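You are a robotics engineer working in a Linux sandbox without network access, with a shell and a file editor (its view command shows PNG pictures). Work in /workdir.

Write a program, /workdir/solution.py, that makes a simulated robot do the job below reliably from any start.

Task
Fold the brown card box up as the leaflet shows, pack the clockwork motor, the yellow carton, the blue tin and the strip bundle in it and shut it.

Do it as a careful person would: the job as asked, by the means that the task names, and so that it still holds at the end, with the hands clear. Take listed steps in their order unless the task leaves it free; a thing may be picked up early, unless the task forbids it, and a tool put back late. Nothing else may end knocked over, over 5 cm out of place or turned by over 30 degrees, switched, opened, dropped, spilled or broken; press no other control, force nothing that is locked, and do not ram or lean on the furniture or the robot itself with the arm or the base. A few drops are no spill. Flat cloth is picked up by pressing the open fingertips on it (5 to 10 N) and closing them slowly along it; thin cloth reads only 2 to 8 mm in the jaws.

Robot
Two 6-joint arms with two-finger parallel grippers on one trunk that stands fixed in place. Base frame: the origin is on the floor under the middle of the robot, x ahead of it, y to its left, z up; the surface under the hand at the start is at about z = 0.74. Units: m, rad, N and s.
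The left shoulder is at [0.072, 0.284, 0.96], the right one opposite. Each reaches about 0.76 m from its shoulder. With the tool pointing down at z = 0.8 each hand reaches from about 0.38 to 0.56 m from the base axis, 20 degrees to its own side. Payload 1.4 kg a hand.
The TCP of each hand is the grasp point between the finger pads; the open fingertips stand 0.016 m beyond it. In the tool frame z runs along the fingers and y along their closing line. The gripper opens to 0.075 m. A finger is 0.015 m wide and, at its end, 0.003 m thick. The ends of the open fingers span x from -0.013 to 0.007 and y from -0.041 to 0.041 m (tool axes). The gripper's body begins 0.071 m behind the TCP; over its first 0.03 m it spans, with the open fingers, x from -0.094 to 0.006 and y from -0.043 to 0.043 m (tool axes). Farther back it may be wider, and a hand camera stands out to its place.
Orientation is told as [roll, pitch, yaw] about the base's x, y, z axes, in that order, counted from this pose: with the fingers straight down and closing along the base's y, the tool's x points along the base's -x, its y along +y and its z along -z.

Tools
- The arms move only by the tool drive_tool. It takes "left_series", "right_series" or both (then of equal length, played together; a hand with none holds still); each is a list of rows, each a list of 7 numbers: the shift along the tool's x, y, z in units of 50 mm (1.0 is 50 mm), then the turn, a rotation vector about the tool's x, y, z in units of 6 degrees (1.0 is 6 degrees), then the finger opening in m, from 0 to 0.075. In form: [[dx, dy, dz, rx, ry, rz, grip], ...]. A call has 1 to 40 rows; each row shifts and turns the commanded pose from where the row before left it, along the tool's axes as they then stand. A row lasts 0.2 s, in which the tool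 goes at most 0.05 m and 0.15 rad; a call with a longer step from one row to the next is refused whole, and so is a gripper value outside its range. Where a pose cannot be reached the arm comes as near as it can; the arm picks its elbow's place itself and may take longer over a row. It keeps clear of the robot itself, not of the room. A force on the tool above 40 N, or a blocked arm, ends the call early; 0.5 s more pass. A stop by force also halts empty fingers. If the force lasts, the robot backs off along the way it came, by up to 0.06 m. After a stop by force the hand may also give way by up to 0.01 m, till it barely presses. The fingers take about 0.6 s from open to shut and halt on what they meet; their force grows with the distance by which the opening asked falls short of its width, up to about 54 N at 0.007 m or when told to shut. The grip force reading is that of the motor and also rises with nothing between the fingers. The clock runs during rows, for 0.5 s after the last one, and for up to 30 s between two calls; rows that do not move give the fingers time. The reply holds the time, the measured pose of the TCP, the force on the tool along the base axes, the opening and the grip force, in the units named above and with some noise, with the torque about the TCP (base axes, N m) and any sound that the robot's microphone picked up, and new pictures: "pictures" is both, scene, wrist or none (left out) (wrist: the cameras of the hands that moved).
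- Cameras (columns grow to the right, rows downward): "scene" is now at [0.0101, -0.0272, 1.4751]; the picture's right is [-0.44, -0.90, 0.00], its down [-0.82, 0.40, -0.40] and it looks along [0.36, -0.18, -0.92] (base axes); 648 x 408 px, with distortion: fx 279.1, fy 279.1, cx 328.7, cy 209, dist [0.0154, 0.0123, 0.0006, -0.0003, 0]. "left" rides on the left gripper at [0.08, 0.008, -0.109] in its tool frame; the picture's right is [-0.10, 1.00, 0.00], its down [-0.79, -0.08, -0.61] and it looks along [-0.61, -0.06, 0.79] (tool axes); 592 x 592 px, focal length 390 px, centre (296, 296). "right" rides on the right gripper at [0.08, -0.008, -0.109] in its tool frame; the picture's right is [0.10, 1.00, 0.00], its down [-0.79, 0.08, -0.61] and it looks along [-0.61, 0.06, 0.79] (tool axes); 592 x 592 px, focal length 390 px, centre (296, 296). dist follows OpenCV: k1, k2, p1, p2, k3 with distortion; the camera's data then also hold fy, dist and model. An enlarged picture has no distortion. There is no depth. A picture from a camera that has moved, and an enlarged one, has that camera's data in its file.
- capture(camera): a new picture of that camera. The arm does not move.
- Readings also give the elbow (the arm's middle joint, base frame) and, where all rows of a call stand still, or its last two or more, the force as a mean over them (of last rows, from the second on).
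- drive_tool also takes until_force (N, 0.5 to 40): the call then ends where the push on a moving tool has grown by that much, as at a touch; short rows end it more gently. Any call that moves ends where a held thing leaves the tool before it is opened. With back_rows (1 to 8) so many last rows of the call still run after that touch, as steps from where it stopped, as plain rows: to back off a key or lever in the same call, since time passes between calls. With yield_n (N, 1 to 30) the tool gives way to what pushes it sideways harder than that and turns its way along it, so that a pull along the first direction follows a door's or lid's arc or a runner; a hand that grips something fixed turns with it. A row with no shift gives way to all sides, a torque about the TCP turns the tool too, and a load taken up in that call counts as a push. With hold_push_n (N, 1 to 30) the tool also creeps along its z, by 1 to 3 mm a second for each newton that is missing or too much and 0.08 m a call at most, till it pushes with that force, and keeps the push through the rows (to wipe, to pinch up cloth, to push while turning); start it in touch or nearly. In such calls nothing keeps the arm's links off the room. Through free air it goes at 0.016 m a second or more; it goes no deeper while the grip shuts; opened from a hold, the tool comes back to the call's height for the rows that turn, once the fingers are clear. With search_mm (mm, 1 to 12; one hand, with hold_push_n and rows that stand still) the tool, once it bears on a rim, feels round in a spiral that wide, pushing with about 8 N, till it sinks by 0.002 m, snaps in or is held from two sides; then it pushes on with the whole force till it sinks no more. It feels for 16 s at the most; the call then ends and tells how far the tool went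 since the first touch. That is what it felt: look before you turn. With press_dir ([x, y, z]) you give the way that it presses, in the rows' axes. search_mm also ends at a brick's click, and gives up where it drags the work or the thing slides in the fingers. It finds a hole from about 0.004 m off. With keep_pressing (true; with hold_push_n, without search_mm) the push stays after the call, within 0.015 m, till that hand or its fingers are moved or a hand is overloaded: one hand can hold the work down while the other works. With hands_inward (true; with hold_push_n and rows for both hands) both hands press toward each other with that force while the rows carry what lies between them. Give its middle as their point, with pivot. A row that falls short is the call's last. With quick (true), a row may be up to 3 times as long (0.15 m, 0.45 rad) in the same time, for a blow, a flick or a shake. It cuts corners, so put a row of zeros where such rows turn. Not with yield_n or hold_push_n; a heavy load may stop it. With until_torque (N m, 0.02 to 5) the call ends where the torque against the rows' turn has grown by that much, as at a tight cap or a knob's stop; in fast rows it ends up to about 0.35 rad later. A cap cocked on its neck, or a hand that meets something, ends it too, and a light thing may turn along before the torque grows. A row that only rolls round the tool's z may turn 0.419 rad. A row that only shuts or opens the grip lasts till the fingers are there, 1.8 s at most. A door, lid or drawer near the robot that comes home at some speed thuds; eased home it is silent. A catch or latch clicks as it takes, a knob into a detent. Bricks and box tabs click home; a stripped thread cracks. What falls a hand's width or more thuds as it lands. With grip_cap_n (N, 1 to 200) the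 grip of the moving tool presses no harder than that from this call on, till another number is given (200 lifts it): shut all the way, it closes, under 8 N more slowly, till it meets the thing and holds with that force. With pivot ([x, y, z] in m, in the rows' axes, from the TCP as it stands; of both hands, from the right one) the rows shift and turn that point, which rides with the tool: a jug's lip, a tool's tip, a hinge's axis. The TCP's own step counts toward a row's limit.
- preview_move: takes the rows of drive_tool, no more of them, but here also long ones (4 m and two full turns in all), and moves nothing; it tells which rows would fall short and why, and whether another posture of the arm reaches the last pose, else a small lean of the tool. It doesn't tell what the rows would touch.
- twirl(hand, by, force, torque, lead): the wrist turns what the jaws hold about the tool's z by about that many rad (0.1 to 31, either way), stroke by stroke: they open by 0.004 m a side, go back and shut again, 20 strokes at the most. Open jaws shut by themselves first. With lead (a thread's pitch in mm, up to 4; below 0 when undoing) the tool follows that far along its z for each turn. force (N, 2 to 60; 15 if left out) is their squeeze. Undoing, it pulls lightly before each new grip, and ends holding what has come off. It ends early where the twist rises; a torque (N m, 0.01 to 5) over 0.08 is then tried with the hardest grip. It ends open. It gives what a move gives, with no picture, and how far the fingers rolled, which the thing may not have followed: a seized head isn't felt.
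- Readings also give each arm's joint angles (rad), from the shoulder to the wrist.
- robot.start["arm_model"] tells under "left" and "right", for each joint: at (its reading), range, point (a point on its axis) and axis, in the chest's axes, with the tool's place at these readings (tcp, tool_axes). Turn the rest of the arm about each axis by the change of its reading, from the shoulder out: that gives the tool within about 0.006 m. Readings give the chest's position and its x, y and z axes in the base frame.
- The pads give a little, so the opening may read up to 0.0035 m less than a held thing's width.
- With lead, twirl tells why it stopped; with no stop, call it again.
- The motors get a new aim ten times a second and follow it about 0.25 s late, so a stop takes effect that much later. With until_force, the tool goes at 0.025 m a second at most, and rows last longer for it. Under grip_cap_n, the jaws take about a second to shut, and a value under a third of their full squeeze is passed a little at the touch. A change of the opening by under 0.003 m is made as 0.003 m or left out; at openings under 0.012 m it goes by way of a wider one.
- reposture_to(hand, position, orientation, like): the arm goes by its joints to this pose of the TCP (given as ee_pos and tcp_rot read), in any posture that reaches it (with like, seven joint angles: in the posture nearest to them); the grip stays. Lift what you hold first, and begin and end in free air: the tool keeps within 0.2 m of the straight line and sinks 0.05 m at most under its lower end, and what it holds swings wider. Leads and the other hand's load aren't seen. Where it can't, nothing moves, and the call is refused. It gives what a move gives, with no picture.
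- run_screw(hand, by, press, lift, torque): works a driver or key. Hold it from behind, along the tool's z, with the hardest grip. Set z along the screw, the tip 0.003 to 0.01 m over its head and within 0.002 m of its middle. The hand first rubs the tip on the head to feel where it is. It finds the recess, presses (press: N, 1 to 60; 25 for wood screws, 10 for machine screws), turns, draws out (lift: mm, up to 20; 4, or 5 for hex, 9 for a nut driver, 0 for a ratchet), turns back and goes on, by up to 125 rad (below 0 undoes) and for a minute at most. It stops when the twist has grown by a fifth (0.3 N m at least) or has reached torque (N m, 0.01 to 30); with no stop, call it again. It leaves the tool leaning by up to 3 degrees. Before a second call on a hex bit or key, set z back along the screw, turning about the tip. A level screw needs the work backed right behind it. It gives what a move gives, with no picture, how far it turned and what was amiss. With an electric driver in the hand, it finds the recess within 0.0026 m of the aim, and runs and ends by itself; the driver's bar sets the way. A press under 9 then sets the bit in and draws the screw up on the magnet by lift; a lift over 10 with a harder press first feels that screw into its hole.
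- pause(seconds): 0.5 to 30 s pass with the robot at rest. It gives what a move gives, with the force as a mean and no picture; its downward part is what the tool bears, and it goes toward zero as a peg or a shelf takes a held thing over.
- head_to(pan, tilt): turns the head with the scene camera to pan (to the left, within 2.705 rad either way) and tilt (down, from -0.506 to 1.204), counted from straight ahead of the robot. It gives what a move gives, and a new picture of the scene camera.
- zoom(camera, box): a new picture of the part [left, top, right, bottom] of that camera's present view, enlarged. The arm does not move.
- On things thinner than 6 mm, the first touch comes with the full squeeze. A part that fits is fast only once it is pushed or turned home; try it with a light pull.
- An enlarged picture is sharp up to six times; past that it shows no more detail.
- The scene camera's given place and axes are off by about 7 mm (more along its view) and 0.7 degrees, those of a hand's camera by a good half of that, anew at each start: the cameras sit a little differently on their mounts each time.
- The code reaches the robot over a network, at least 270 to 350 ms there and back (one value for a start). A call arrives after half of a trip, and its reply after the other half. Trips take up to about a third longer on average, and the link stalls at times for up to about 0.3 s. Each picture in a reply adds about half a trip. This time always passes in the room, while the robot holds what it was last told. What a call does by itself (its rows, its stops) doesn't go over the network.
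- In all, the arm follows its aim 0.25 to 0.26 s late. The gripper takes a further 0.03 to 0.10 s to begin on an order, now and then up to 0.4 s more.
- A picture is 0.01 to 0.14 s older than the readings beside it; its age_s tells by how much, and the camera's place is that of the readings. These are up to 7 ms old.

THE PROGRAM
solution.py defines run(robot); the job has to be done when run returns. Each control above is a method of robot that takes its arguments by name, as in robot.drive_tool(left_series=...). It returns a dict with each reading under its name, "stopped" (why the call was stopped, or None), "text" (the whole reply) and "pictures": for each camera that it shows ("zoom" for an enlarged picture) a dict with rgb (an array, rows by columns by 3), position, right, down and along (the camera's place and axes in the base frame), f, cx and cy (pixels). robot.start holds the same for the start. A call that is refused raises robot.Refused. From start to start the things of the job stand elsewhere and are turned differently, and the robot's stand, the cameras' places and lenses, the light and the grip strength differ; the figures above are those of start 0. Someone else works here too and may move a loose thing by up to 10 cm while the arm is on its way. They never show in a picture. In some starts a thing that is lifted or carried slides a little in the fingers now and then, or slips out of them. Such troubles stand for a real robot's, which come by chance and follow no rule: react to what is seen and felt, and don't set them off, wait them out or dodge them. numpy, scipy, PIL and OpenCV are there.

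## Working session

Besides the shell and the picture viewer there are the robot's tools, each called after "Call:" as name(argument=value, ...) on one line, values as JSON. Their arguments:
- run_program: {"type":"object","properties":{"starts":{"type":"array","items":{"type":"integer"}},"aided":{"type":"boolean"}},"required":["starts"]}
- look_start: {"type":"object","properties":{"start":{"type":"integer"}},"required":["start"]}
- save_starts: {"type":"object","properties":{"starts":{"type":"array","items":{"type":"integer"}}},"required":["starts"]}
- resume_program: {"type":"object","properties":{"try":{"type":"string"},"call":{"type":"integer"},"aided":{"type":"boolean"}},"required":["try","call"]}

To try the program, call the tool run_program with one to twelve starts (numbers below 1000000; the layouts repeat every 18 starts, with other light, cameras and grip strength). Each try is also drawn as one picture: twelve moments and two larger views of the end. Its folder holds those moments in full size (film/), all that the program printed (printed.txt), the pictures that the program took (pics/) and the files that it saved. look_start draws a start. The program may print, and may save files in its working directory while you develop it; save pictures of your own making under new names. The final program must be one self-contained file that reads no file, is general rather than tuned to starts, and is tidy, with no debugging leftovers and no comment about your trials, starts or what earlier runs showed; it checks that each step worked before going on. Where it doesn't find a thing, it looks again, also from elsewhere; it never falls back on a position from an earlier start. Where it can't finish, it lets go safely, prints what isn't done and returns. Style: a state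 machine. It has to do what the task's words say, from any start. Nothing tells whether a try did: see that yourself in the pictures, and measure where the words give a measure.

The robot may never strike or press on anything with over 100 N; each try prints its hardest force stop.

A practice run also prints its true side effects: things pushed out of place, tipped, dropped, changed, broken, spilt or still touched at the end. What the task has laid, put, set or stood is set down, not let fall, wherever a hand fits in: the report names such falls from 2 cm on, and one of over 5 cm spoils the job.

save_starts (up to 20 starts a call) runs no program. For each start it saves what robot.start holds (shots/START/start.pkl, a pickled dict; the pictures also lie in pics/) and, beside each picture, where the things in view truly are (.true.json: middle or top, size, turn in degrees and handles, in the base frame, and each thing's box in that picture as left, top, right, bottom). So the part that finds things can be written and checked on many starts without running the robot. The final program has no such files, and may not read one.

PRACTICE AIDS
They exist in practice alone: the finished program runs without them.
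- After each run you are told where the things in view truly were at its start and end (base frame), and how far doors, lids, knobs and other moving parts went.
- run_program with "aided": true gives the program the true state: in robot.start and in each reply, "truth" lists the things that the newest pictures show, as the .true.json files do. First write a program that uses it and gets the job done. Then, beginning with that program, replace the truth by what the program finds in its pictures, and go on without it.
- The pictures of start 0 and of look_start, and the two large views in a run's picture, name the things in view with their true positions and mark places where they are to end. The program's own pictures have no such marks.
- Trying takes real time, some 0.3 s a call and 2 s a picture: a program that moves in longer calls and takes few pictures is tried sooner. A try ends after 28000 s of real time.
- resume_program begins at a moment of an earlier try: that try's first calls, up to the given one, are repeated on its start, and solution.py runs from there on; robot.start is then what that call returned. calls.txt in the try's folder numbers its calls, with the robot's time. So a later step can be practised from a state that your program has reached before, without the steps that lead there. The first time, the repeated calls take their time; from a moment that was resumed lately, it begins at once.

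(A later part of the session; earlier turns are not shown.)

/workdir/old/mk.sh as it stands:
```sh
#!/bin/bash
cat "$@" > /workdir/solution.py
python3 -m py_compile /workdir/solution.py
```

```bash
cd /workdir && cat t5.py; echo ------; cat t8.py; echo -----; cat ck.py; echo ----; cat mk.sh; ls cache
```

```text
"""re-run the calibration offline"""
from ck import *
import ck
def shots_of(run):
    R = '/workdir/runs/' + run; cache = '/workdir/cache/shots_' + run + '.pkl'
    rig = ckpt(run, 1); true = Box(*rig.gauge[0])
    if os.path.exists(cache): return rig, true, pickle.load(open(cache, 'rb'))
    out = []
    for f in sorted(glob.glob(R + '/pics/0[0-4]*.png')):
        kind = os.path.basename(f)[4:-4]
        if os.path.basename(f)[:3] == '000' or kind == 'scene': continue
        if kind == 'zoom':
            if out: continue
            view = View(pic(f), rig.gain['scene']); s = shot(rig, None, view, true); m = None
        else:
            arm = rig.arms[kind]; view = View(pic(f), rig.gain[kind]); sg = SIDE[kind]
            A = matrix(rotvec(np.array([(-0.10 * sg, 1.0, 0), (-0.79, -0.08 * sg, -0.61), (-0.61, -0.06 * sg, 0.79)])))
            Rt = view.axes.T @ A; p = view.position - Rt @ [0.08, 0.008 * sg, -0.109 - TIP]
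            arm.q = ik(kind, p, Rt)[0]; arm.sag = FLEX * holding_torque(kind, arm.q); arm.opening = 0.075
            m = arm.measure_mount(view); s = shot(rig, kind, view, true)
        if s: view.rgb = None; out.append((s, m))
    pickle.dump(out, open(cache, 'wb')); return rig, true, out
if __name__ == '__main__':
    for run in sys.argv[1:]:
        rig, true, out = shots_of(run); print(run)
        for (hand, view, q, sag, found, w), m in out:
            ch = np.zeros(6) if hand is None else rig.arms[hand].camera_change(view, q, sag, np.zeros(6), np.zeros(6))
            print('  ', (hand or 'h')[0], 'dp', ((found[:3] - ch[:3]) * 1000).round(1), 'dR', np.degrees(found[3:] - ch[3:]).round(1), 'mount', None if m is None else (m * 1000).round(1))
------
from ck import *
L = pickle.load(open('cache/lin.pkl', 'rb'))
def total(g, slack=1e-5, show=False):
    res, xs = [], []
    for run, hand, r, J in L:
        q = ik(hand, np.array([g[0], SIDE[hand] * g[1], g[2]]), attitude(AHEAD, hand, 0, g[3] * 100, 0))[0]; Jn = jacobian(hand, q)[:3]
        A = np.c_[J[:, :6] - J[:, 12:15] @ Jn, J[:, 6:15], J[:, 19:]]; b = r + J[:, 15:19] @ g[4:8] + J[:, 12:15] @ [g[8], 0, g[9]]
        sp = np.r_[[.008] * 3, [.04] * 3, [.006] * 3, [.001] * 3, [slack] * 3, 3e-4, 3e-4, .005]
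        A = np.vstack([A, np.diag(1 / sp)]); b = np.r_[b, np.zeros(len(sp))]; x = np.linalg.lstsq(A, -b, rcond=None)[0]; res.append(A @ x + b); xs.append(x)
    if show: xs = np.array(xs); print('cost', np.mean([(r ** 2).sum() / 2 for r in res]).round(1), 'off', np.degrees(xs[:, :9]).mean(0).round(2), np.degrees(xs[:, :9]).std(0).round(2), 'mm', (xs[:, 9:15].mean(0) * 1000).round(1), (xs[:, 9:15].std(0) * 1000).round(1))
    return np.concatenate(res)
g0 = np.array([.4, .25, .85, 0, 0, 0, 0, 0, 0, 0.004]); sp = np.array([.1, .1, .1, .2, .5, .5, .5, .5, .01, .01])
f = least_squares(lambda g: np.r_[total(g), (g - g0) / sp], g0, x_scale=sp); print(f.x, np.sqrt(np.diag(np.linalg.inv(f.jac.T @ f.jac))))
for s in (1e-5, .002, .02): total(f.x, s, True)
for hand in HANDS[:1]:
    g = f.x; q = ik(hand, np.array([g[0], SIDE[hand] * g[1], g[2]]), attitude(AHEAD, hand, 0, g[3] * 100, 0))[0]; print(q, jacobian(hand, q)[:3] @ (FLEX * holding_torque(hand, q)))
for free in ([8, 9], [4, 5, 6, 7, 8, 9], [7, 8, 9]):
    g = np.array([.45, .24, .75, 0, 0, 0, 0, 0, 0, 0.])
    def tt(v): g[free] = v; return total(g)
    f = least_squares(tt, np.zeros(len(free)), x_scale=sp[free]); print(free, f.x.round(4).tolist()); total(g, show=True)
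-----
"""load a checkpoint offline: from ck import *; rig = ckpt('066_start2', 4)"""
import glob, os, sys
os.makedirs('/tmp/ck', exist_ok=True)
src = ''.join(open(f).read() for f in sorted(glob.glob('/workdir/prog/[1-8]_*.py')))
exec(src)
import pickle, zlib, base64
np.set_printoptions(precision=3, suppress=True, linewidth=200)
def unplain(v):
    if isinstance(v, tuple) and len(v) == 3 and isinstance(v[0], str) and v[0] == 'Box': return Box(*v[1], v[2])
    if isinstance(v, dict): return {k: unplain(x) for k, x in v.items()}
    return v
def ckpt(run, state):
    R = '/workdir/runs/' + run
    n, name, d, sc, arms = pickle.loads(zlib.decompress(base64.b64decode(open(R + '/state_%02d.txt' % state).read())))
    rig = object.__new__(Rig); rig.__dict__.update(unplain(d), arms={}, scene=object.__new__(View)); rig.scene.__dict__.update(sc)
    for h, a in arms.items():
        rig.arms[h] = object.__new__(Arm); rig.arms[h].__dict__.update(a, goal=Goal(**a['goal']))
    return rig
import json
from PIL import Image
def pic(path):
    d = json.load(open(path.replace('.png', '.json'))); d['rgb'] = np.array(Image.open(path).convert('RGB')); return d
def sight_at(rig, run, n):
    R = '/workdir/runs/' + run
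    view = View(pic('%s/pics/%03d_zoom.png' % (R, n)), rig.gain['scene']).moved(rig.scene_change)
    return Sight(view, Rig.hidden(rig, view), rig.leaflet)
----
#!/bin/bash
# mk.sh final | mk.sh UNTIL [RUNNO_start STATE_NO]
cd /workdir; cat prog/[1-8]_*.py > solution.py
if [ "$1" != final ]; then cat prog/dev.py >> solution.py; [ -f extra.py ] && cat extra.py >> solution.py; echo "UNTIL = $1" >> solution.py
if [ -n "$2" ]; then R=$(ls -d runs/$2*); echo "STATE = '$(cat $R/state_$(printf %02d $3).txt)'" >> solution.py; echo "$(basename $R) $(grep "^== $3 " $R/log.txt)"; else echo "STATE = None" >> solution.py; fi; fi
python3 -m py_compile solution.py
cal.pkl
lin.pkl
shots_073_start18.pkl
shots_073_start20.pkl
shots_073_start21.pkl
shots_073_start22.pkl
shots_073_start24.pkl
shots_073_start25.pkl
shots_073_start26.pkl
shots_073_start27.pkl
shots_073_start28.pkl
shots_073_start31.pkl
shots_073_start33.pkl
shots_073_start34.pkl
shots_077_start19.pkl
shots_077_start29.pkl
shots_077_start30.pkl
shots_077_start32.pkl
shots_077_start35.pkl
shots_077_start36.pkl
shots_077_start39.pkl
shots_077_start41.pkl
shots_077_start44.pkl
shots_077_start45.pkl
shots_077_start49.pkl
shots_077_start52.pkl
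```

```bash
cd /workdir && sed -n 200,520p prog/7_steps.py
```

```text
    if brace:
        rig.move({'right': [hold(*stance).but(force=rig.box.R @ [brace, 0, -17])]})
    yield way
    rig.box = rig.box.folded(shapes[-1])
    park(rig, 'left')
    lift_off(rig, 'right')


def work_on_base(rig, strokes, ways, *shapes, brace=0.0):
    with base_held(rig, strokes, ways, *shapes, brace=brace) as way:
        perform(rig, 'left', strokes(*way))


def on_front_wall(box, pitch=15, lean=0, z=22, grip=0.0, force=FREE):
    R = attitude(box, 'left', lean, pitch, 0)
    return Goal(box.at(10, -78.2, z) + 0.003 * R[:, 0], R, grip, box.R @ np.array(force, float))


def grasp_front_wall(rig, pitch):
    grasp = partial(on_front_wall, rig.box, pitch)
    perform(rig, 'left', [Stroke(grasp(z=110, grip=0.05), grasp(z=75, grip=0.05))])
    check_unmoved(rig)
    play(rig, 'left', [Stroke(grasp(grip=0.05), pace=0.025, within=0.014), Stroke(grasp(grip=0.014), grasp(), rest=2, grips=True)])


def release_front_wall(rig):
    goal = rig.arms['left'].goal.but(force=FREE)
    rig.move({'left': [goal, goal.but(grip=0.035), goal.but(grip=0.035), above(goal, 0.08, grip=0.035)]}, pace=0.025)
    park(rig, 'left')


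def make_room(rig, strokes, ways, shape, also=lambda box: np.inf):
    """Takes the tray by its front wall to where the hands have room for their work, unless they have it as it stands."""
    things = thing_points({name: thing for name, thing in rig.things.items() if not in_tray(rig, thing)})
    card = rig.box.local(np.vstack([card_points(rig.box), card_points(rig.box.folded(shape))]))

    def placed(*pose):
        box = Box(*pose, rig.box.angles)
        while leaflet_distance(rig, box.on('base', card)).min() < 0.012 and box.pose[0] > 0.3:
            box = Box(*(box.pose - (0.005, 0, 0)), box.angles)
        return box

    def toward(target, t):
        return placed(*(rig.box.pose + t * (target.pose - rig.box.pose)))

    def reach(box, *way):
        return min(room(rig, 'right', key_goals(strokes(box, *way)), avoid=things - 0.01 * Z), also(box),
                   max(room(rig, 'left', [on_front_wall(box, pitch)], avoid=things) for pitch in (5, 25)))

    def merit(x, y, yaw, *way):
        box = placed(x, y, yaw)
        swept = cKDTree(np.vstack([toward(box, t).on('base', card)[:, :2] for t in (0.5, 1)]))
        pushed = np.isfinite(swept.query(things[:, :2], distance_upper_bound=0.012)[0]).sum()
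        return min(reach(box, *way), box.origin[0] - rig.edge - 0.05, 0.025) - 0.0007 * pushed

    for _ in range(4):
        if reach(rig.box, *choose(partial(reach, rig.box), *ways)) > 0.008:
            return
        target = placed(*choose(merit, (0.43, 0.41, 0.45, 0.39, 0.37), (0.035, 0.0, 0.07, -0.035, 0.1, -0.07, 0.14, -0.1),
                                (170, 165, 160, 175, 155, 180, 150), *ways, enough=0.025)[:3])
        way = [rig.box] + [toward(target, t) for t in (0.25, 0.5, 0.75, 1)]
        pitch, = choose(lambda pitch: room(rig, 'left', [on_front_wall(box, pitch) for box in way[::2]]), (15, 25, 5, 35))
        grasp_front_wall(rig, pitch)
        rig.move({'left': [on_front_wall(box, pitch) for box in way]}, pace=0.02, spin=0.05, rest=1)
        rig.box = target
        release_front_wall(rig)
        look(rig)


def work_on_tray(rig, strokes, ways, shape):
    """The right hand does its strokes while the left one holds the tray down by its front wall."""
    def hold(pitch):
        return on_front_wall(rig.box, pitch, force=(0, 0, -16))

    make_room(rig, strokes, ways, shape)
    way, stance = arrange(rig, 'right', partial(strokes, rig.box), ways, hold, ((15, 25, 5, 35, -5),), NOTHING)
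    grasp_front_wall(rig, *stance)
    rig.move({'left': [hold(*stance)]}, rest=1)
    look(rig)
    perform(rig, 'right', strokes(rig.box, *way))
    rig.box = rig.box.folded(shape)
    park(rig, 'right')
    release_front_wall(rig)


# ---------------------------------------------------------------- folding the tray


def raise_near_side(rig):
    """Tips the blank up about its far crease, which starts that crease; then grips the near side and folds it in the air."""
    place_blank(rig, 14)
    box = rig.box
    overhangs = table_edge(rig, box) < 145

    def rim(lean, x, z, pitch, force=FREE, grip=0.07):
        return finger(box, 'right', (x, 20, z), lean, pitch, 90, grip, force, X)

    def lift(lean, tilt, pitch, depth, push, bears=True, grip=0.07):
        (c, s), (along, sideways) = cos_sin(tilt), cos_sin(pitch)
        force = push * np.array([-c, 0, -s]) + bears * min(1.5, 0.07 * tilt + 0.3) * np.array([-s, 0, c])
        return rim(lean, -91.5 + 238 * c - depth * sideways, 238 * s - depth * along, pitch, force, grip)

    def grasp(lean, tilt, fold, grip=0.0, up=23, force=FREE):
        (c, s), (along, rise) = cos_sin(tilt), cos_sin(tilt + fold)
        point = (-91.5 + 183 * c + up * along, 20, 1.5 + 183 * s + up * rise)
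        return finger(box, 'right', point, lean, 90 - tilt - fold, 90, grip, force)

    def tip_up(lean, slope):
        low, drag, scoop, first = -8 if overhangs else -2.5, partial(lift, lean), partial(lift, lean - 3), min(slope, 7)
        return [Stroke(rim(lean, 156, 80, first), rim(lean, 156, 10, first)),
                Stroke(rim(lean, 156, 0, first), lands=not overhangs),
                Stroke(*[rim(lean, x, low, first, force) for x, force in ((156, FREE), (141, FREE), (145, (-6, 0, -1)))], pace=0.006, skims=True),
                Stroke(*[drag(tilt, 8, 0, min(11, 7 + tilt / 6)) for tilt in (4, 9, 15, 22, 30, 36)], pace=0.015),
                Stroke(*[drag(tilt, 8, 0, 4, False) for tilt in (30, 20)], rim(lean, 150, 60, slope), rim(lean, 157, 30, slope), pace=0.022),
                Stroke(*[rim(lean, x, low + 1.5, slope, (-push, 0, 0)) for x, push in ((156, 0), (141, 0), (143, 4))], pace=0.01, skims=True),
                Stroke(*[scoop(*k) for k in ((8, 15, 5, 4), (15, 22, 8, 4), (22, 32, 14, 3), (27, 41, 22, 2), (33, 48, 29, 1), (42, 48, 32, 0),
                                             (55, 35, 32, 0))], pace=0.015),
                Stroke(scoop(55, 35, 32, 0, grip=0.0), rest=2, grips=True)]

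    def fold(lean):
        at = partial(grasp, lean)
        return [Stroke(*[at(*k, force=(0, 0, -2)) for k in ((25, 45), (8, 75), (0, 100), (0, 120), (0, 129))], pace=0.025, rest=5),
                Stroke(at(0, 110), at(0, 80), at(0, 80, 0.03), at(0, 80, 0.03, 80), pace=0.025)]

    def hold(y, *stance):
        return finger(box, 'left', (-120, y, CARD), *stance, force=(0, 0, -15))

    crease = box.at(-91.5, 0, 0)
    tipped = (card_points(box) - crease) @ turn(box.R @ Y, -52).T + crease
    way, stance = arrange(rig, 'right', tip_up, ((28, 35, 22, 42), (11, 9, 7, 5, 3)), hold,
                          ((0, -20, 20), STANCES[0], (10, 0, 20, 30), STANCES[2]), tipped[tipped[:, 2] > TABLE + 0.05], 0.006)
    hold_down(rig, 'left', hold(*stance))
    rig.move({'left': [hold(*stance).but(force=box.R @ [2, 0, -15])]})
    perform(rig, 'right', tip_up(*way))
    lean, = choose(lambda lean: room(rig, 'right', key_goals(fold(lean))), (25, 35, 45))
    rig.move({'left': [above(hold(*stance), 0.005), above(hold(*stance), 0.07).but(shift=box.R @ [0, -0.07, 0])],
              'right': [grasp(way[0], 50, 6), grasp(lean, 42, 15)]})
    park(rig, 'left')
    play(rig, 'right', fold(lean))
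    rig.box = box.folded({'near': 68, 'far': 26})
    park(rig, 'right')


def side_push(box, side, y, turns, angle, force=0.0, gap=0.0):
    return against(box.folded({side: angle}), side, (134 if side == 'near' else -134, y), attitude(box, 'left', *turns), force, gap)


def crease_side(rig, side):
    """Presses a side far past upright and keeps it there, so that it springs back to upright."""
    place_blank(rig, 40)
    box, start = rig.box, rig.box.angles[side]

    def strokes(y, lean, pitch, yaw):
        push = partial(side_push, box, side, y, (lean, pitch, yaw))

        def shove(angle, gap=0):
            (c, s), (along, sideways), (ahead, up) = cos_sin(angle), cos_sin(pitch + 7), cos_sin(min(90 - angle, 20))
            point = (-94.5 - 55.3 * c - 1.5 * s - 14 * sideways - gap, y, max(1.5 + 55.3 * s - 1.5 * c - 14 * along, 3))
            force = min(5.5, 0.2 * (angle - start)) * np.array([ahead, 0, up]) / (ahead * s + up * c)
            return finger(box, 'left', point, lean, pitch, yaw, force=force)

        if side == 'far' and start < 55:
            first, rise = shove(start, 10), [shove(angle) for angle in np.linspace(start, 90, 7)] + [push(120, 5)]
        else:
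            first, rise = push(start - 8, gap=10), [push(angle, (angle - start) / 20) for angle in np.linspace(start, 130, 4)]
        return [Stroke(above(first, 0.07), first), Stroke(*rise, pace=0.015),
                Stroke(push(135, 4), push(142, 10), push(152, 15), pace=0.012, rest=20),
                Stroke(push(135, 3), push(110), push(80, gap=10), above(push(80, gap=10), 0.06), pace=0.025)]

    pitches = (5, 10, 15, 20, 25) if side == 'far' else (15, 25, 5, -5)
    ears = {side + ' front ear': -18, side + ' back ear': -18}
    work_on_base(rig, strokes, ((-25, -40), (30, 20, 40), pitches, (90, 105, 75)), {side: 140}, ears | {side: 87}, brace=-3 * (side == 'far'))


def right_side(rig, side):
    """Brings a side upright again that the folding of its ear has pushed outward."""
    box = rig.box

    def strokes(y, *turns):
        push = partial(side_push, box, side, y, turns)
        return [Stroke(above(push(72, gap=10), 0.06), push(72, gap=10)), Stroke(push(82), push(97, 3), pace=0.012, rest=3),
                Stroke(push(85, gap=10), above(push(85, gap=10), 0.06), pace=0.025)]

    work_on_base(rig, strokes, ((-25, -40), (30, 20, 40), (15, 25, 5, -5), (90, 105, 75)), {side: 87})


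def ear_strokes(box, hand, ear, spot, start, *turns):
    """Pushes an ear round, low down so that its side stays upright, and keeps it far past square."""
    def push(angle, force=None, gap=0):
        force = np.clip(0.08 * (angle - start), 0, 1.5) if force is None else force
        return against(box.folded({ear: angle}), ear, spot, attitude(box, hand, *turns), force, gap)

    return [Stroke(above(push(start, gap=14), 0.08), push(start, gap=14)),
            Stroke(*map(push, np.linspace(start, 152, 10)), pace=0.015, rest=20, within=0.035),
            Stroke(push(120, 0.5), push(95, 0), push(78, 0, 6), above(push(78, 0, 6), 0.08), pace=0.025)]


def nudge_strokes(box, hand, side, lean, pitch, z, press):
    """With open jaws, the pad of the hind finger nudges an ear over the edge of the flat wall beside it."""
    s, end = 1 if side == 'near' else -1, -SIDE[hand]

    def at(x, y, z, push=0.0, press=0.0):
        return finger(box, hand, (s * x, end * y, z), lean, s * pitch, 90, 0.045, (-s * push, 0, -press), -s * X)

    return [Stroke(at(82, 122, 90), at(82, 122, z + 9)),
            Stroke(*[at(x, 122, z, push, press) for x, push in ((82, 0), (60, 2.5), (40, 3.5))], pace=0.012),
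            Stroke(at(8, 110, z + 5, 2), pace=0.012, rest=4), Stroke(at(45, 124, z + 9), at(45, 124, 85))]


def fold_front_ear(rig, side):
    box, ear = rig.box, side + ' front ear'
    start = box.angles[ear]

    def near(*turns):
        over = nudge_strokes(box, 'left', side, 35, 5, 13, 0) * int(start < 25)
        return over + ear_strokes(box, 'left', ear, (102, -127), max(10, start - 15), *turns)

    if side == 'near':
        work_on_base(rig, near, ((35, 42, 28), (15, 8, 25, 0), (90, 110)), {ear: 85})
    else:
        far = partial(ear_strokes, box, 'left', ear, (-102, -127), -25 if start < 15 else start - 15)
        work_on_base(rig, far, ((45, 38, 52), (10, 20, 0), (30, 10, 50)), {ear: 85})


def raise_front_wall(rig):
    """Drags the front edge up till its creases give, scoops it, and stands the wall up."""
    box = rig.box

    def strokes(pitch):
        def at(y, z, lean, grip, force=FREE):
            return lengthwise(box, 'left', y, z, lean, pitch, grip, force)

        def rim(y, z, lean=8, force=FREE):
            return lengthwise(box, 'left', y, z, lean, pitch - 15, 0.04, force)

        def drag(angle, lean, push, bears=True):
            c, s = cos_sin(angle)
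            force = push * np.array([0, c, -s]) + bears * min(2.5, 0.15 * angle + 0.3) * np.array([0, s, c])
            return rim(-81.5 - 115 * c, 115 * s, lean, force)

        def chain(front, top, grip=0.0, push=0, depth=28):
            _, y, z = box.local(box.folded({'front': front, 'top': top, 'inner': 0}).on('inner', (0, -197 + depth, CARD / 2)))
            c, s = cos_sin(front)
            return at(y, z, 90 - front - top, grip, (0, push * s, push * c))

        return [Stroke(rim(-207, 90), rim(-207, 10)), Stroke(rim(-207, 0), lands=True),
                Stroke(rim(-207, -2), rim(-191, -2.5), rim(-195, -2.5, force=(0, 6, -1)), pace=0.006, skims=True),
                Stroke(*[drag(angle, 8 - angle / 5, min(9, 7 + angle / 8)) for angle in (4, 9, 15, 22, 32)], pace=0.01, rest=2),
                Stroke(drag(20, 4, 4, False), drag(10, 4, 1, False), rim(-210, 20), at(-215, 20, 45, 0.05), at(-210, 4.5, 45, 0.05), pace=0.025),
                Stroke(at(-192, 4.5, 45, 0.05), at(-180, 8, 48, 0.05), at(-168, 16, 48, 0.05), chain(0, 45, 0.05), chain(0, 45),
                       pace=0.01, rest=2, grips=True),
                Stroke(*[chain(front, top, 0, push) for front, top, push in ((15, 40, 4), (35, 35, 4), (60, 30, 3), (80, 25, 2), (87, 25, 2))],
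                       pace=0.015),
                Stroke(chain(70, 25), chain(55, 25, 0.04), chain(55, 25, 0.04, depth=-25), pace=0.015)]

    work_on_base(rig, strokes, ((15, 25, 35),), {'front': 90, 'top': 25}, {'front': 46, 'top': 18, 'inner': 0})


def fold_inner_wall(rig):
    """Rolls the inner wall over the ears, pinches it flat low down where that takes least force, and draws its tabs into the slots."""
    box, arm = rig.box, rig.arms['left']
    rolled = 180 if box.angles['front'] > 80 else box.angles['top'] + box.angles['inner']
    _, out, up = box.local(box.on('inner', (0, -197 if rolled < 55 else -180, 0)))

    def at(pitch, y, z, lean, grip, force=FREE):
        return lengthwise(box, 'left', y, z, lean, pitch, grip, force, Y)

    def roll(pitch):
        path = ((55, -120, 90, 20, 0.06, (0, 1, 0)), (55, -85, 95, 15, 0.06, (0, 2, 0)), (55, -58, 86, 10, 0.06, (0, 2, -1)),
                (75, -44, 70, 5, 0.06, (0, 0, -3)), (100, -42, 56, 5, 0.06, (0, -1, -4)), (180, -43, 42, 0, 0.06, (0, -2, -5)),
                (180, -48, 30, 0, 0.055, (0, -3, -5)), (999, -56, 14, 0, 0.04, (0, 0, -8 * (rolled < 180))))
        start = ((out - 25, up + 40, 25), (out - 15, up - 14, 25)) if rolled < 55 else [(-50 if rolled == 180 else out, max(up, 60) + z, 5)
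                                                                                          for z in (50, 10)]
        return [Stroke(*[at(pitch, *k, 0.06) for k in start]), *[Stroke(at(pitch, *k), pace=0.012, rest=1) for most, *k in path if rolled < most]]

    def pinch(pitch, push):
        steps = ((-62, 5, 0, 0.028, (0, 0, -push)), (-66, 4, 0, 0.021, (0, 0, -0.7 * push)), (-70, 4, 0, 0.015, (0, 0, -2)), (-76, 4, 0, 0.0))
        return [Stroke(at(pitch, *k), pace=0.012, rest=3) for k in steps]

    def inner_finger(pitch, y, z, force=FREE):
        return at(pitch, y, z, -8, 0.04, force)

    folded = {crease: 90 for crease in ('front', 'top', 'inner', 'near', 'far', 'near front ear', 'far front ear')}
    with base_held(rig, lambda pitch: roll(pitch) + [Stroke(inner_finger(pitch, -62, 14))], ((15, 25, 35),), folded) as (pitch,):
        perform(rig, 'left', roll(pitch))
        for push in (10, 16, 22):
            play(rig, 'left', pinch(pitch, push))
            if arm.opening < 0.0115:
                break
        else:
            raise Failed('the inner wall does not go flat')
        hold, draw = rig.arms['right'].goal, partial(inner_finger, pitch)
        rig.move({'left': [at(pitch, -67, 6, 0, 0.022), draw(-62, 15), draw(-72, 13)]}, pace=0.015)
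        for down in (0, 16):
            rig.move({'left': [draw(-73, 12, (0, -17, -down))], 'right': [hold.but(force=box.R @ [0, 11, -14])]}, pace=0.012, rest=2)
        rig.move({'left': [draw(-70, 12), draw(-62, 15), draw(-62, 100)], 'right': [hold]}, pace=0.02)


def press_tabs(rig):
    """Presses on the top of the wall till its tabs are home; it bears down only once the fingers sit squarely on it."""
    def press(pitch, yaw, z, force=0):
        return finger(rig.box, 'left', (0, -75, z), 0, pitch, yaw, force=(0, 0, -force))

    way = choose(lambda *way: room(rig, 'left', [press(*way, 110), press(*way, 58, 28)]), (0, 10, 20), (90, 70, 110))
    press, late = partial(press, *way), np.zeros(3)
    perform(rig, 'left', [Stroke(press(110), press(72))])
    check_unmoved(rig)
    for _ in range(3):
        late += (press(58).p - rig.arms['left'].p) * (X + Y)
        rig.move({'left': [press(*k).but(shift=late) for k in ((68,), (58, 6))]}, pace=0.012, rest=1)
        _, aside, sunk = (press(58).p - rig.arms['left'].p) @ rig.box.R * 1000
        if -2.5 < aside < 5 and sunk < 8:
            break
    else:
        raise Failed('the fingers do not come to sit on the wall')
    rig.move({'left': [press(58, 28).but(shift=late)]}, pace=0.01, rest=4)
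    rig.move({'left': [press(60), press(85)]})
    park(rig, 'left')
    if rig.clicks == 0:
        raise Failed('the tabs have not clicked into their slots', 'fold the inner wall')
```

```bash
cd /workdir && sed -n 520,830p prog/7_steps.py; cat prog/8_run.py
```

```text
def fold_back_ear(rig, side):
    """The front finger keeps the back wall flat while the hind one nudges the ear over it; then the ear is pushed round."""
    ear = side + ' back ear'
    start = rig.box.angles[ear]

    def strokes(box, slant, *turns):
        over = nudge_strokes(box, 'right', side, slant, -11, CARD, 3.5) * int(start < 25)
        return over + ear_strokes(box, 'right', ear, (106 if side == 'near' else -106, 125), max(5, start - 15), *turns)

    work_on_tray(rig, strokes, ((36, 28, 44), (36, 28, 44), (10, 20, 0), (90, 120, 60, 30, 0)), {ear: 92})


def on_flap(box, slant, back, lid, flap, grip=0.0, depth=18, push=0.0):
    c, s = cos_sin(back + lid)
    return clamp(box.folded({'back': back, 'lid': lid, 'flap': flap}), 'flap', (0, 336 - depth), 1, slant, grip, (0, push * c, push * s))


def raise_back_wall(rig):
    """Drags the lid's end up till the creases give, scoops it, and creases the back wall and the lid by it."""
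    def strokes(box, pitch):
        def at(y, z, lean):
            return lengthwise(box, 'right', y, z, lean, pitch, 0.066)

        def rim(y, z, force=FREE):
            return lengthwise(box, 'right', y, z, 8, pitch - 15, 0.04, force)

        def drag(angle, push, bears=True):
            c, s = cos_sin(angle)
            return rim(81.5 + 252 * c, 252 * s, push * np.array([0, -c, -s]) + bears * min(1.5, 0.1 * angle + 0.3) * np.array([0, -s, c]))

        chain = partial(on_flap, box, -pitch, depth=28)
        return [Stroke(rim(346, 90), rim(346, 10)), Stroke(rim(346, 0), lands=True),
                Stroke(rim(346, -2), rim(330, -2.5), rim(334, -2.5, (0, -4, -1)), pace=0.006, skims=True),
                Stroke(*[drag(angle, min(7, 5 + angle / 10)) for angle in (4, 9, 15, 22, 30, 38)], pace=0.012, rest=4),
                Stroke(drag(25, 3, False), drag(15, 1, False), rim(358, 70), at(358, 70, 45), at(350, 7, 45), pace=0.025),
                Stroke(at(332, 7, 45), at(320, 12, 48), at(308, 25, 50), at(290, 70, 52), chain(25, 12, 0, 0.05), chain(25, 12, 0),
                       pace=0.015, rest=2, grips=True),
                Stroke(chain(40, 8, 0, push=2), chain(55, 4, 0, push=3), chain(70, 0, 0, push=3), chain(88, -4, -12, push=2), pace=0.02, rest=15),
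                Stroke(chain(65, 20, 0), chain(45, 45, 0), chain(25, 65, 0), pace=0.02, rest=15),
                Stroke(chain(32, 45, 0), chain(32, 32, 0, 0.05), chain(32, 32, 0, 0.05, depth=-25), pace=0.025)]

    work_on_tray(rig, strokes, ((15, 25, 35),), {'back': 28, 'lid': 27})


# ---------------------------------------------------------------- folding the lid

LID_WAYS = ((12, 22, 2, 32, -8), (0, 25, 50))


def wing_strokes(side, box, slant, twist, end_slope):
    """Grips a wing from the lid's end and rolls the hand about its crease."""
    s, wing, slope = 1 if side == 'near' else -1, side + ' wing', box.angles['back'] + box.angles['lid']
    start = min(box.angles[wing], 88) * (box.angles[wing] > 25)

    def grasp(angle, depth=19, grip=0.0, rise=None):
        rise = (end_slope - slope) * (angle - start) / (158 - start) if rise is None else rise
        return clamp(box.folded({wing: angle, 'back': box.angles['back'] + rise}), wing, (s * 121, 270 - depth), -s, -s * slant, grip)

    first = max(start, twist)
    return [Stroke(*[grasp(start, depth, 0.06).but(R=grasp(first).R) for depth in (-35, 19)], pace=0.02),
            Stroke(grasp(first), rest=2, grips=True), Stroke(*map(grasp, np.linspace(first, 158, 7)[1:]), pace=0.02, rest=45),
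            Stroke(grasp(120), grasp(95), grasp(92, 19, 0.04, 0), grasp(92, -30, 0.04, 0), pace=0.02)]


def flap_strokes(box, slant):
    """Folds the flap only so far that it springs back short of square: its push on the front wall keeps the lid shut."""
    chain, now = partial(on_flap, box, slant), [box.angles[crease] for crease in ('back', 'lid', 'flap')]
    return [Stroke(chain(*now, 0.06, -30), chain(*now, 0.06), pace=0.02), Stroke(chain(*now), rest=2, grips=True),
            Stroke(*[chain(*k) for k in ((20, 20, 30), (14, 12, 65), (8, 5, 100), (2, 0, 135)) if k[2] > now[2]], pace=0.02, rest=18),
            Stroke(chain(4, 4, 100), chain(8, 8, 80), chain(8, 8, 78, 0.05), chain(8, 8, 78, 0.05, -40), pace=0.02)]


def lid_push(box, pitch, yaw, back, lid, along, lean, force=0.0, gap=0.0):
    return against(box.folded({'back': back, 'lid': lid}), 'lid', (0, 136.7 + along), attitude(box, 'right', lean, pitch, yaw), force, gap)


def lid_strokes(box, pitch, yaw):
    """Gets under the lid, creases the back wall upright so that the wings will clear the ears, and pushes the lid over
    till its flap hangs above the front wall."""
    def wall(back, force, gap=0):
        return against(box.folded({'back': back}), 'back', (0, 128), attitude(box, 'right', 50, pitch, yaw), force, gap)

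    push = partial(lid_push, box, pitch, yaw)
    under = [finger(box, 'right', (0, y, z), 50, pitch, yaw) for y, z in ((335, 120), (320, 8), (275, 8))]
    lift = [push(*k, 50) for k in ((20, 10, 115), (35, 25, 110), (40, 35, 80), (40, 35, 25))]
    over = ((70, 26, 60, 45, 0.5), (90, 30, 62, 42, 1.5), (90, 48, 80, 34, 2.5), (90, 62, 95, 25, 3))
    return [Stroke(*under[:2]), Stroke(under[2], *lift, wall(55, 1), wall(72, 3), wall(90, 5), pace=0.02, rest=20),
            Stroke(wall(75, 1), wall(50, 0, 8), push(45, 24, 60, 48, 0, 8), pace=0.02),
            Stroke(*[push(*k) for k in over], pace=0.012, rest=1)]


def fold_wing(rig, side):
    work_on_tray(rig, partial(wing_strokes, side), ((8, 14), (0, 15, 30), (55, 70, 40)), {side + ' wing': 90})


def fold_flap(rig):
    work_on_tray(rig, flap_strokes, ((-15, -25, -5, -35),), {'back': 4, 'lid': 8, 'flap': 76})


def place_tray(rig):
    """Puts the empty tray where both hands can reach into it and can shut it."""
    def others(box):
        into = [room(rig, hand, [finger(box, hand, (-45, 45 * SIDE[hand], 70), 20, 15, 45)]) for hand in HANDS]
        return min(*into, room(rig, 'left', [finger(box, 'left', (0, y, z), 45, 12, 0) for y, z in ((-102, 3), (-108, 104))]))

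    make_room(rig, lid_strokes, LID_WAYS, {}, others)


def shut_lid(rig):
    """The right hand pushes the lid over; the left one backs the tray up, then tucks the flap in behind the front wall."""
    place_tray(rig)
    box, right = rig.box, rig.arms['right']

    def left(pitch, y, z, force=FREE, lean=45):
        return finger(box, 'left', (0, y, z), lean, pitch, 0, force=force)

    way, stance = arrange(rig, 'right', partial(lid_strokes, box), LID_WAYS,
                          lambda pitch: left(pitch, -95, 0, (0, 0, -12)), ((12, 22, 2, 32),), NOTHING)
    left, push = partial(left, *stance), partial(lid_push, box, *way, 90)
    perform(rig, 'left', [Stroke(left(-104, 90), left(-104, 12), pace=0.025)])
    check_unmoved(rig)
    late = lag(rig, 'left')
    rig.move({'left': [left(-86, 6).but(shift=late), left(-86, 0, (0, 0, -12)).but(shift=late)]}, pace=0.015)
    perform(rig, 'right', lid_strokes(box, *way))
    if right.p[2] > right.goal.p[2] + 0.002 or np.linalg.norm(lag(rig, 'right')) > 0.026:
        raise Failed('a wing does not go into the tray', 'fold the near wing')
    rig.move({'left': [left(-88, 4), left(-105, 30), left(-105, 68)]}, pace=0.02)
    for deeper in (0, 5, 10):
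        def tuck(y, z):
            return left(y + deeper, z, (0, 1.5, 0)).but(shift=late)

        rig.move({'left': [left(-108, 104), left(-90, 103)], 'right': [push(62, 95, 25, 3)]}, pace=0.02)
        late = lag(rig, 'left')
        rig.move({'left': [tuck(-76, 95), tuck(-63, 88)]}, pace=0.01, rest=1)
        for lid, y, z in ((71, -64, 76), (79, -70, 68)):
            rig.move({'left': [tuck(y, z)], 'right': [push(lid, 95, 22, 3.5)]}, pace=0.01, rest=1)
        rig.move({'left': [left(-90, 80), left(-120, 100)], 'right': [push(81, 95, 22, 3.5), push(86, 95, 22, 4)]}, pace=0.015, rest=1)
        if right.p[2] < right.goal.p[2] + 0.01:
            break
    else:
        raise Failed('the flap does not go in')
    rig.move({'left': [left(-170, 130, lean=20)], 'right': [push(90, 95, 22, 6)]}, pace=0.015, rest=20)
    rig.box = box.folded({'back': 90, 'lid': 90, 'flap': 88})
    lift_off(rig, 'right')
    park(rig, 'left')


def press_lid(rig):
    """Presses the lid's front down and feels that it lies level with the walls."""
    def press(z, force, *stance):
        return finger(rig.box, 'right', (0, -35, z), *stance, force=(0, 0, -force))

    stance = choose(lambda *stance: room(rig, 'right', [press(130, 0, *stance), press(58, 7, *stance)]), (10, 20, 30), *STANCES[1:])
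    perform(rig, 'right', [Stroke(press(130, 0, *stance), press(90, 0, *stance)),
                           Stroke(press(60, 2, *stance), press(57, 7, *stance), pace=0.012, rest=15)])
    height = rig.box.local(rig.arms['right'].p)[2]
    lift_off(rig, 'right')
    if height > 68:
        raise Failed('the lid does not go right down')
    rig.robot.pause(seconds=4)


# ---------------------------------------------------------------- packing

SQUEEZE = {'clockwork motor': 20, 'yellow carton': 9, 'blue tin': 14, 'strip bundle': 12}
CORNERS = ((-1, 1), (-1, -1), (1, 1), (1, -1))
MIDDLE, QUARTER = np.array([0, 4]), np.array([83, 72])


def in_tray(rig, thing):
    return bool((np.abs(rig.box.local(thing.origin)[:2]) < (85, 75)).all())


def head_sighting(rig, name):
    found = spot_thing(rig.wide_view(), name, partial(on_table, rig))
    view = found and rig.close_view([found[0] + (x, y, 0) for x in (-0.08, 0.08) for y in (-0.08, 0.08)])
    return found and measure_thing(view, name, partial(on_table, rig))


def find_thing(rig, name):
    """Looks for a thing with the head camera, then again with each arm elsewhere, then with the hands' cameras."""
    found = head_sighting(rig, name)
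    for hand in HANDS:
        if not found:
            travel(rig, hand, Goal((0.33, 0.06 * SIDE[hand], 1.03), attitude(AHEAD, hand, 0, 15, 0), OPEN))
            found = head_sighting(rig, name)
            park(rig, hand)
    for hand in HANDS:
        for x, y in ((0.3, 0.45), (0.3, 0.2), (0.45, 0.1), (0.6, 0.2), (0.55, 0.5)):
            goal = not found and looking_at(rig, hand, np.array([x, SIDE[hand] * y, TABLE]), 20, 10, 0, 0.38, 42)
            if goal:
                travel(rig, hand, goal)
                found = measure_thing(rig.arms[hand].true_view(rig.hand_view(hand)), name, partial(on_table, rig))
        park(rig, hand)
    if not found:
        raise Failed(f'the {name} is not to be seen')
    rig.things[name] = found[0]
    return found[0]


def grasp_of(name, thing, spin, pitch, lean, along, floor=0.0):
    """A goal for the jaws round a thing, opened 5 mm a side."""
    length, width, height = SIZES[name]
    R = thing.R @ turn(Z, spin) @ turn(Y, pitch) @ turn(X, lean) @ DOWN
    tip = 4 + 7 * abs(cos_sin(pitch)[1]) + 0.3 * max(abs(lean) - 8, 0)
    p = thing.at(along, 0, floor + height / 2) + R[:, 2] * (height / 2 - tip) / 1000 / -R[2, 2] + 0.003 * R[:, 0]
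    return Goal(p, R, min(((length if spin % 180 == 90 else width) + 10) / 1000, OPEN))


def widened(goal):
    return goal.but(grip=min(goal.grip + 0.022, OPEN))


def places_in_tray(rig, name):
    """Poses for a thing in the free quarters of the tray, clear of where wings and flap come down, with the room to spare (m)."""
    taken = {tuple(np.sign(rig.box.local(thing.origin)[:2] - MIDDLE)) for other, thing in rig.things.items() if other != name and in_tray(rig, thing)}
    for corner in [corner for corner in CORNERS if corner not in taken]:
        for yaw in range(0, 360, 10):
            size = np.ptp(corners_of(name) @ turn(Z, yaw).T, axis=0)[:2]
            if (size < QUARTER + 2).all():
                x, y = corner * np.minimum(size / 2 + 9, QUARTER / 2) + MIDDLE
                yield Box(*rig.box.at(x, y, 0)[:2], rig.box.pose[2] + yaw), (QUARTER - size).min() / 1000


def holds_of(name):
    """Ways to hold a thing: spin, pitch, lean and place along it, each with what it costs in sureness."""
    length, width, _ = SIZES[name]
    shifts = (0, length / 2 - 22, 22 - length / 2)
    grips = [(spin, 0, 0) for spin in range(0, 360, 30)] if length == width else [(spin, k, 3e-4 * abs(k)) for spin in (0, 180) for k in shifts]
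    grips += [(spin, 0, 0.006) for spin in (90, 270) if width < length < 66]
    return {(spin, pitch, lean, along): cost + 1e-4 * abs(pitch) + 4e-4 * abs(lean)
            for spin, along, cost in grips for pitch in range(-48, 49, 8) for lean in (0, 8, -8, 16, -16)}


def plan_packing(rig, hand, name, thing):
    """A way to hold the thing and a place for it in the tray, such that the arm has room at both."""
    avoid = np.vstack([raised_card(rig.box), thing_points({other: pose for other, pose in rig.things.items() if other != name})])

    def space(goal, enough):
        least = room(rig, hand, [goal, above(goal, 0.08)], avoid=avoid)
        return min(least, enough) - enough + 2 * min(least, 0)

    def merit_in_tray(hold, place, spare):
        return space(grasp_of(name, place, *hold, CARD), 0.007) + 0.5 * min(spare - 0.016, 0)

    merits = {hold: space(widened(grasp_of(name, thing, *hold)), 0.012) - cost for hold, cost in holds_of(name).items()}
    places, best = list(places_in_tray(rig, name)), (-np.inf,)
    for hold in sorted(merits, key=merits.get, reverse=True)[:24]:
        if merits[hold] > best[0] + 0.001:
            merit, place = max(((merit_in_tray(hold, *place), place[0]) for place in places), key=lambda pair: pair[0])
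            best = max(best, (merits[hold] + merit, hold, place), key=lambda plan: plan[0])
    return best[1:]


def set_down(rig, hand, goal):
    """Lowers what the hand holds till it stands, and only then opens."""
    shut = goal.but(grip=0.0)
    travel(rig, hand, above(shut, 0.085), load=0.035)
    rig.move({hand: [above(shut, 0.012)]}, pace=0.02, carrying=True)
    rig.move({hand: [shut.but(shift=-0.002 * Z, force=-Z)]}, pace=0.008, rest=1, carrying=True)
    if rig.arms[hand].p[2] > goal.p[2] + 0.03:
        rig.move({hand: [above(shut, 0.085)]}, carrying=True)
        raise Failed('the thing has met something on its way down')
    rig.move({hand: [goal]}, rest=3, grip_cap_n=200)
    rig.move({hand: [above(goal, 0.09)]}, pace=0.025)


def pack(rig, name):
    thing, arm = rig.things[name], rig.arms['left' if rig.things[name].origin[1] > -0.03 else 'right']
    hand = arm.hand
    for _ in range(4):
        hold, place = plan_packing(rig, hand, name, thing)
        travel(rig, hand, above(widened(grasp_of(name, thing, *hold)), 0.07), rest=1)
        found = measure_thing(arm.true_view(rig.hand_view(hand)), name, lambda spot: np.linalg.norm(spot - thing.origin) < 0.15)
        if found is None:
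            raise Failed(f'the {name} is no longer there')
        turned = ((found[0].pose[2] - thing.pose[2] + 90) % 180 - 90) * (SIZES[name][0] != SIZES[name][1])
        settled = np.linalg.norm(found[0].origin - thing.origin) < 0.015 and abs(turned) < 12
        rig.things[name] = thing = Box(*found[0].pose[:2], thing.pose[2] + turned)
        if settled:
            break
    take = grasp_of(name, thing, *hold)
    rig.move({hand: [above(widened(take), 0.035), widened(take)]}, pace=0.015, rest=1)
    if arm.p[2] > take.p[2] + 0.011:
        raise Failed(f'a finger has landed on the {name}')
    rig.move({hand: [take.but(grip=0.0)]}, rest=6, grip_cap_n=SQUEEZE[name])
    try:
        rig.move({hand: [above(take, 0.07, grip=0.0)]}, pace=0.02, carrying=True)
        if arm.opening < 0.005:
            raise Failed(f'the jaws did not get the {name}')
        set_down(rig, hand, grasp_of(name, place, *hold, CARD))
    except Failed:
        rig.move({hand: [arm.goal.but(grip=0.0)]}, rest=3)
        if arm.opening > 0.005:
            set_down(rig, hand, take)
        raise
    park(rig, hand)


# ---------------------------------------------------------------- the state machine

State = namedtuple('State', 'reached act then')
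MOST_TRIES = 5


def folded_to(crease, least, *groups):
    """A check that a crease stands at this angle or more. It asks a little less after each completed try."""
    return lambda rig, tries: look(rig, *groups)[crease] >= least - 4 * max(tries - 1, 0)


def done_once(rig, tries):
    if rig.box is not None:
        look(rig)
    return tries > 0


def inner_wall_is_down(rig, tries):
    angles = look(rig, FRONT_RANGES, {'inner': INNER_RANGE})
    return tries > 0 and angles['front'] > 80


def is_packed(name, rig, tries):
    look(rig, LID_RANGES)
    return in_tray(rig, find_thing(rig, name))


def lid_is_down(rig, tries):
    angles = look(rig, LID_RANGES)
    return angles['back'] > 80 and angles['back'] + angles['lid'] > 167


def lid_is_home(rig, tries):
    if not lid_is_down(rig, tries):
        raise Failed('the lid has sprung open', 'shut the lid')
    return tries > 0


def wing_is_up(wing, rig, tries):
    return folded_to(wing, 87, LID_RANGES, {wing: WING_RANGE})(rig, tries) and tries > 0


def make_states():
    sides = ({'near': (0, 98)}, {'far': (0, 98)})
    steps = [('survey', done_once, survey),
             ('raise the near side', folded_to('near', 45, *sides), raise_near_side)]
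    steps += [(f'crease the {side} side', folded_to(side, 79, *sides), partial(crease_side, side=side)) for side in ('far', 'near')]
    for side in ('near', 'far'):
        ear = side + ' front ear'
        steps += [('fold the ' + ear, folded_to(ear, 72, {side: SIDE_RANGE, ear: EAR_RANGE}), partial(fold_front_ear, side=side))]
    steps += [(f'right the {side} side', done_once, partial(right_side, side=side)) for side in ('far', 'near')]
    steps += [('raise the front wall', folded_to('front', 30, {'front': (0, 92), 'top': (0, 60)}), raise_front_wall),
              ('fold the inner wall', inner_wall_is_down, fold_inner_wall), ('press the tabs home', done_once, press_tabs)]
    for side in ('near', 'far'):
        ear = side + ' back ear'
        steps += [('fold the ' + ear, folded_to(ear, 74, {ear: EAR_RANGE}), partial(fold_back_ear, side=side))]
    steps += [('raise the back wall', folded_to('lid', 14, LID_RANGES), raise_back_wall)]
    for side in ('near', 'far'):
        wing = side + ' wing'
        steps += [('fold the ' + wing, partial(wing_is_up, wing), partial(fold_wing, side=side))]
    steps += [('fold the flap', folded_to('flap', 55, LID_RANGES, {'flap': FLAP_RANGE}), fold_flap),
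              ('place the tray', done_once, place_tray)]
    steps += [('pack the ' + name, partial(is_packed, name), partial(pack, name=name)) for name in SIZES]
    steps += [('shut the lid', lid_is_down, shut_lid), ('press the lid home', lid_is_home, press_lid)]
    following = [step[0] for step in steps[1:]] + [None]
    return {name: State(reached, act, then) for (name, reached, act), then in zip(steps, following)}


STATES = make_states()


def work(rig, name):
    """Each state looks whether its aim is reached: if so the next one follows, if not it acts and looks again."""
    names, begun, completed = list(STATES), Counter(), Counter()
    while name is not None:
        state = STATES[name]
        try:
            if state.reached(rig, completed[name]):
                name = state.then
            elif begun[name] >= MOST_TRIES:
                break
            else:
                state.act(rig)
                begun[name] += 1
                completed[name] += 1
        except (Failed, rig.robot.Refused) as trouble:
            print(f'{name}: {trouble}')
            let_go(rig)
            begun[name] += 1
            if begun[name] > MOST_TRIES:
                break
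            if getattr(trouble, 'redo', None):
                for earlier in names[names.index(trouble.redo):names.index(name) + 1]:
                    completed[earlier] = 0
                name = trouble.redo
    if name is None:
        print('The box is folded, packed and shut.')
    else:
        print('Not done: ' + ', '.join(names[names.index(name):]) + '.')


def run(robot):
    work(Rig(robot), 'survey')
```

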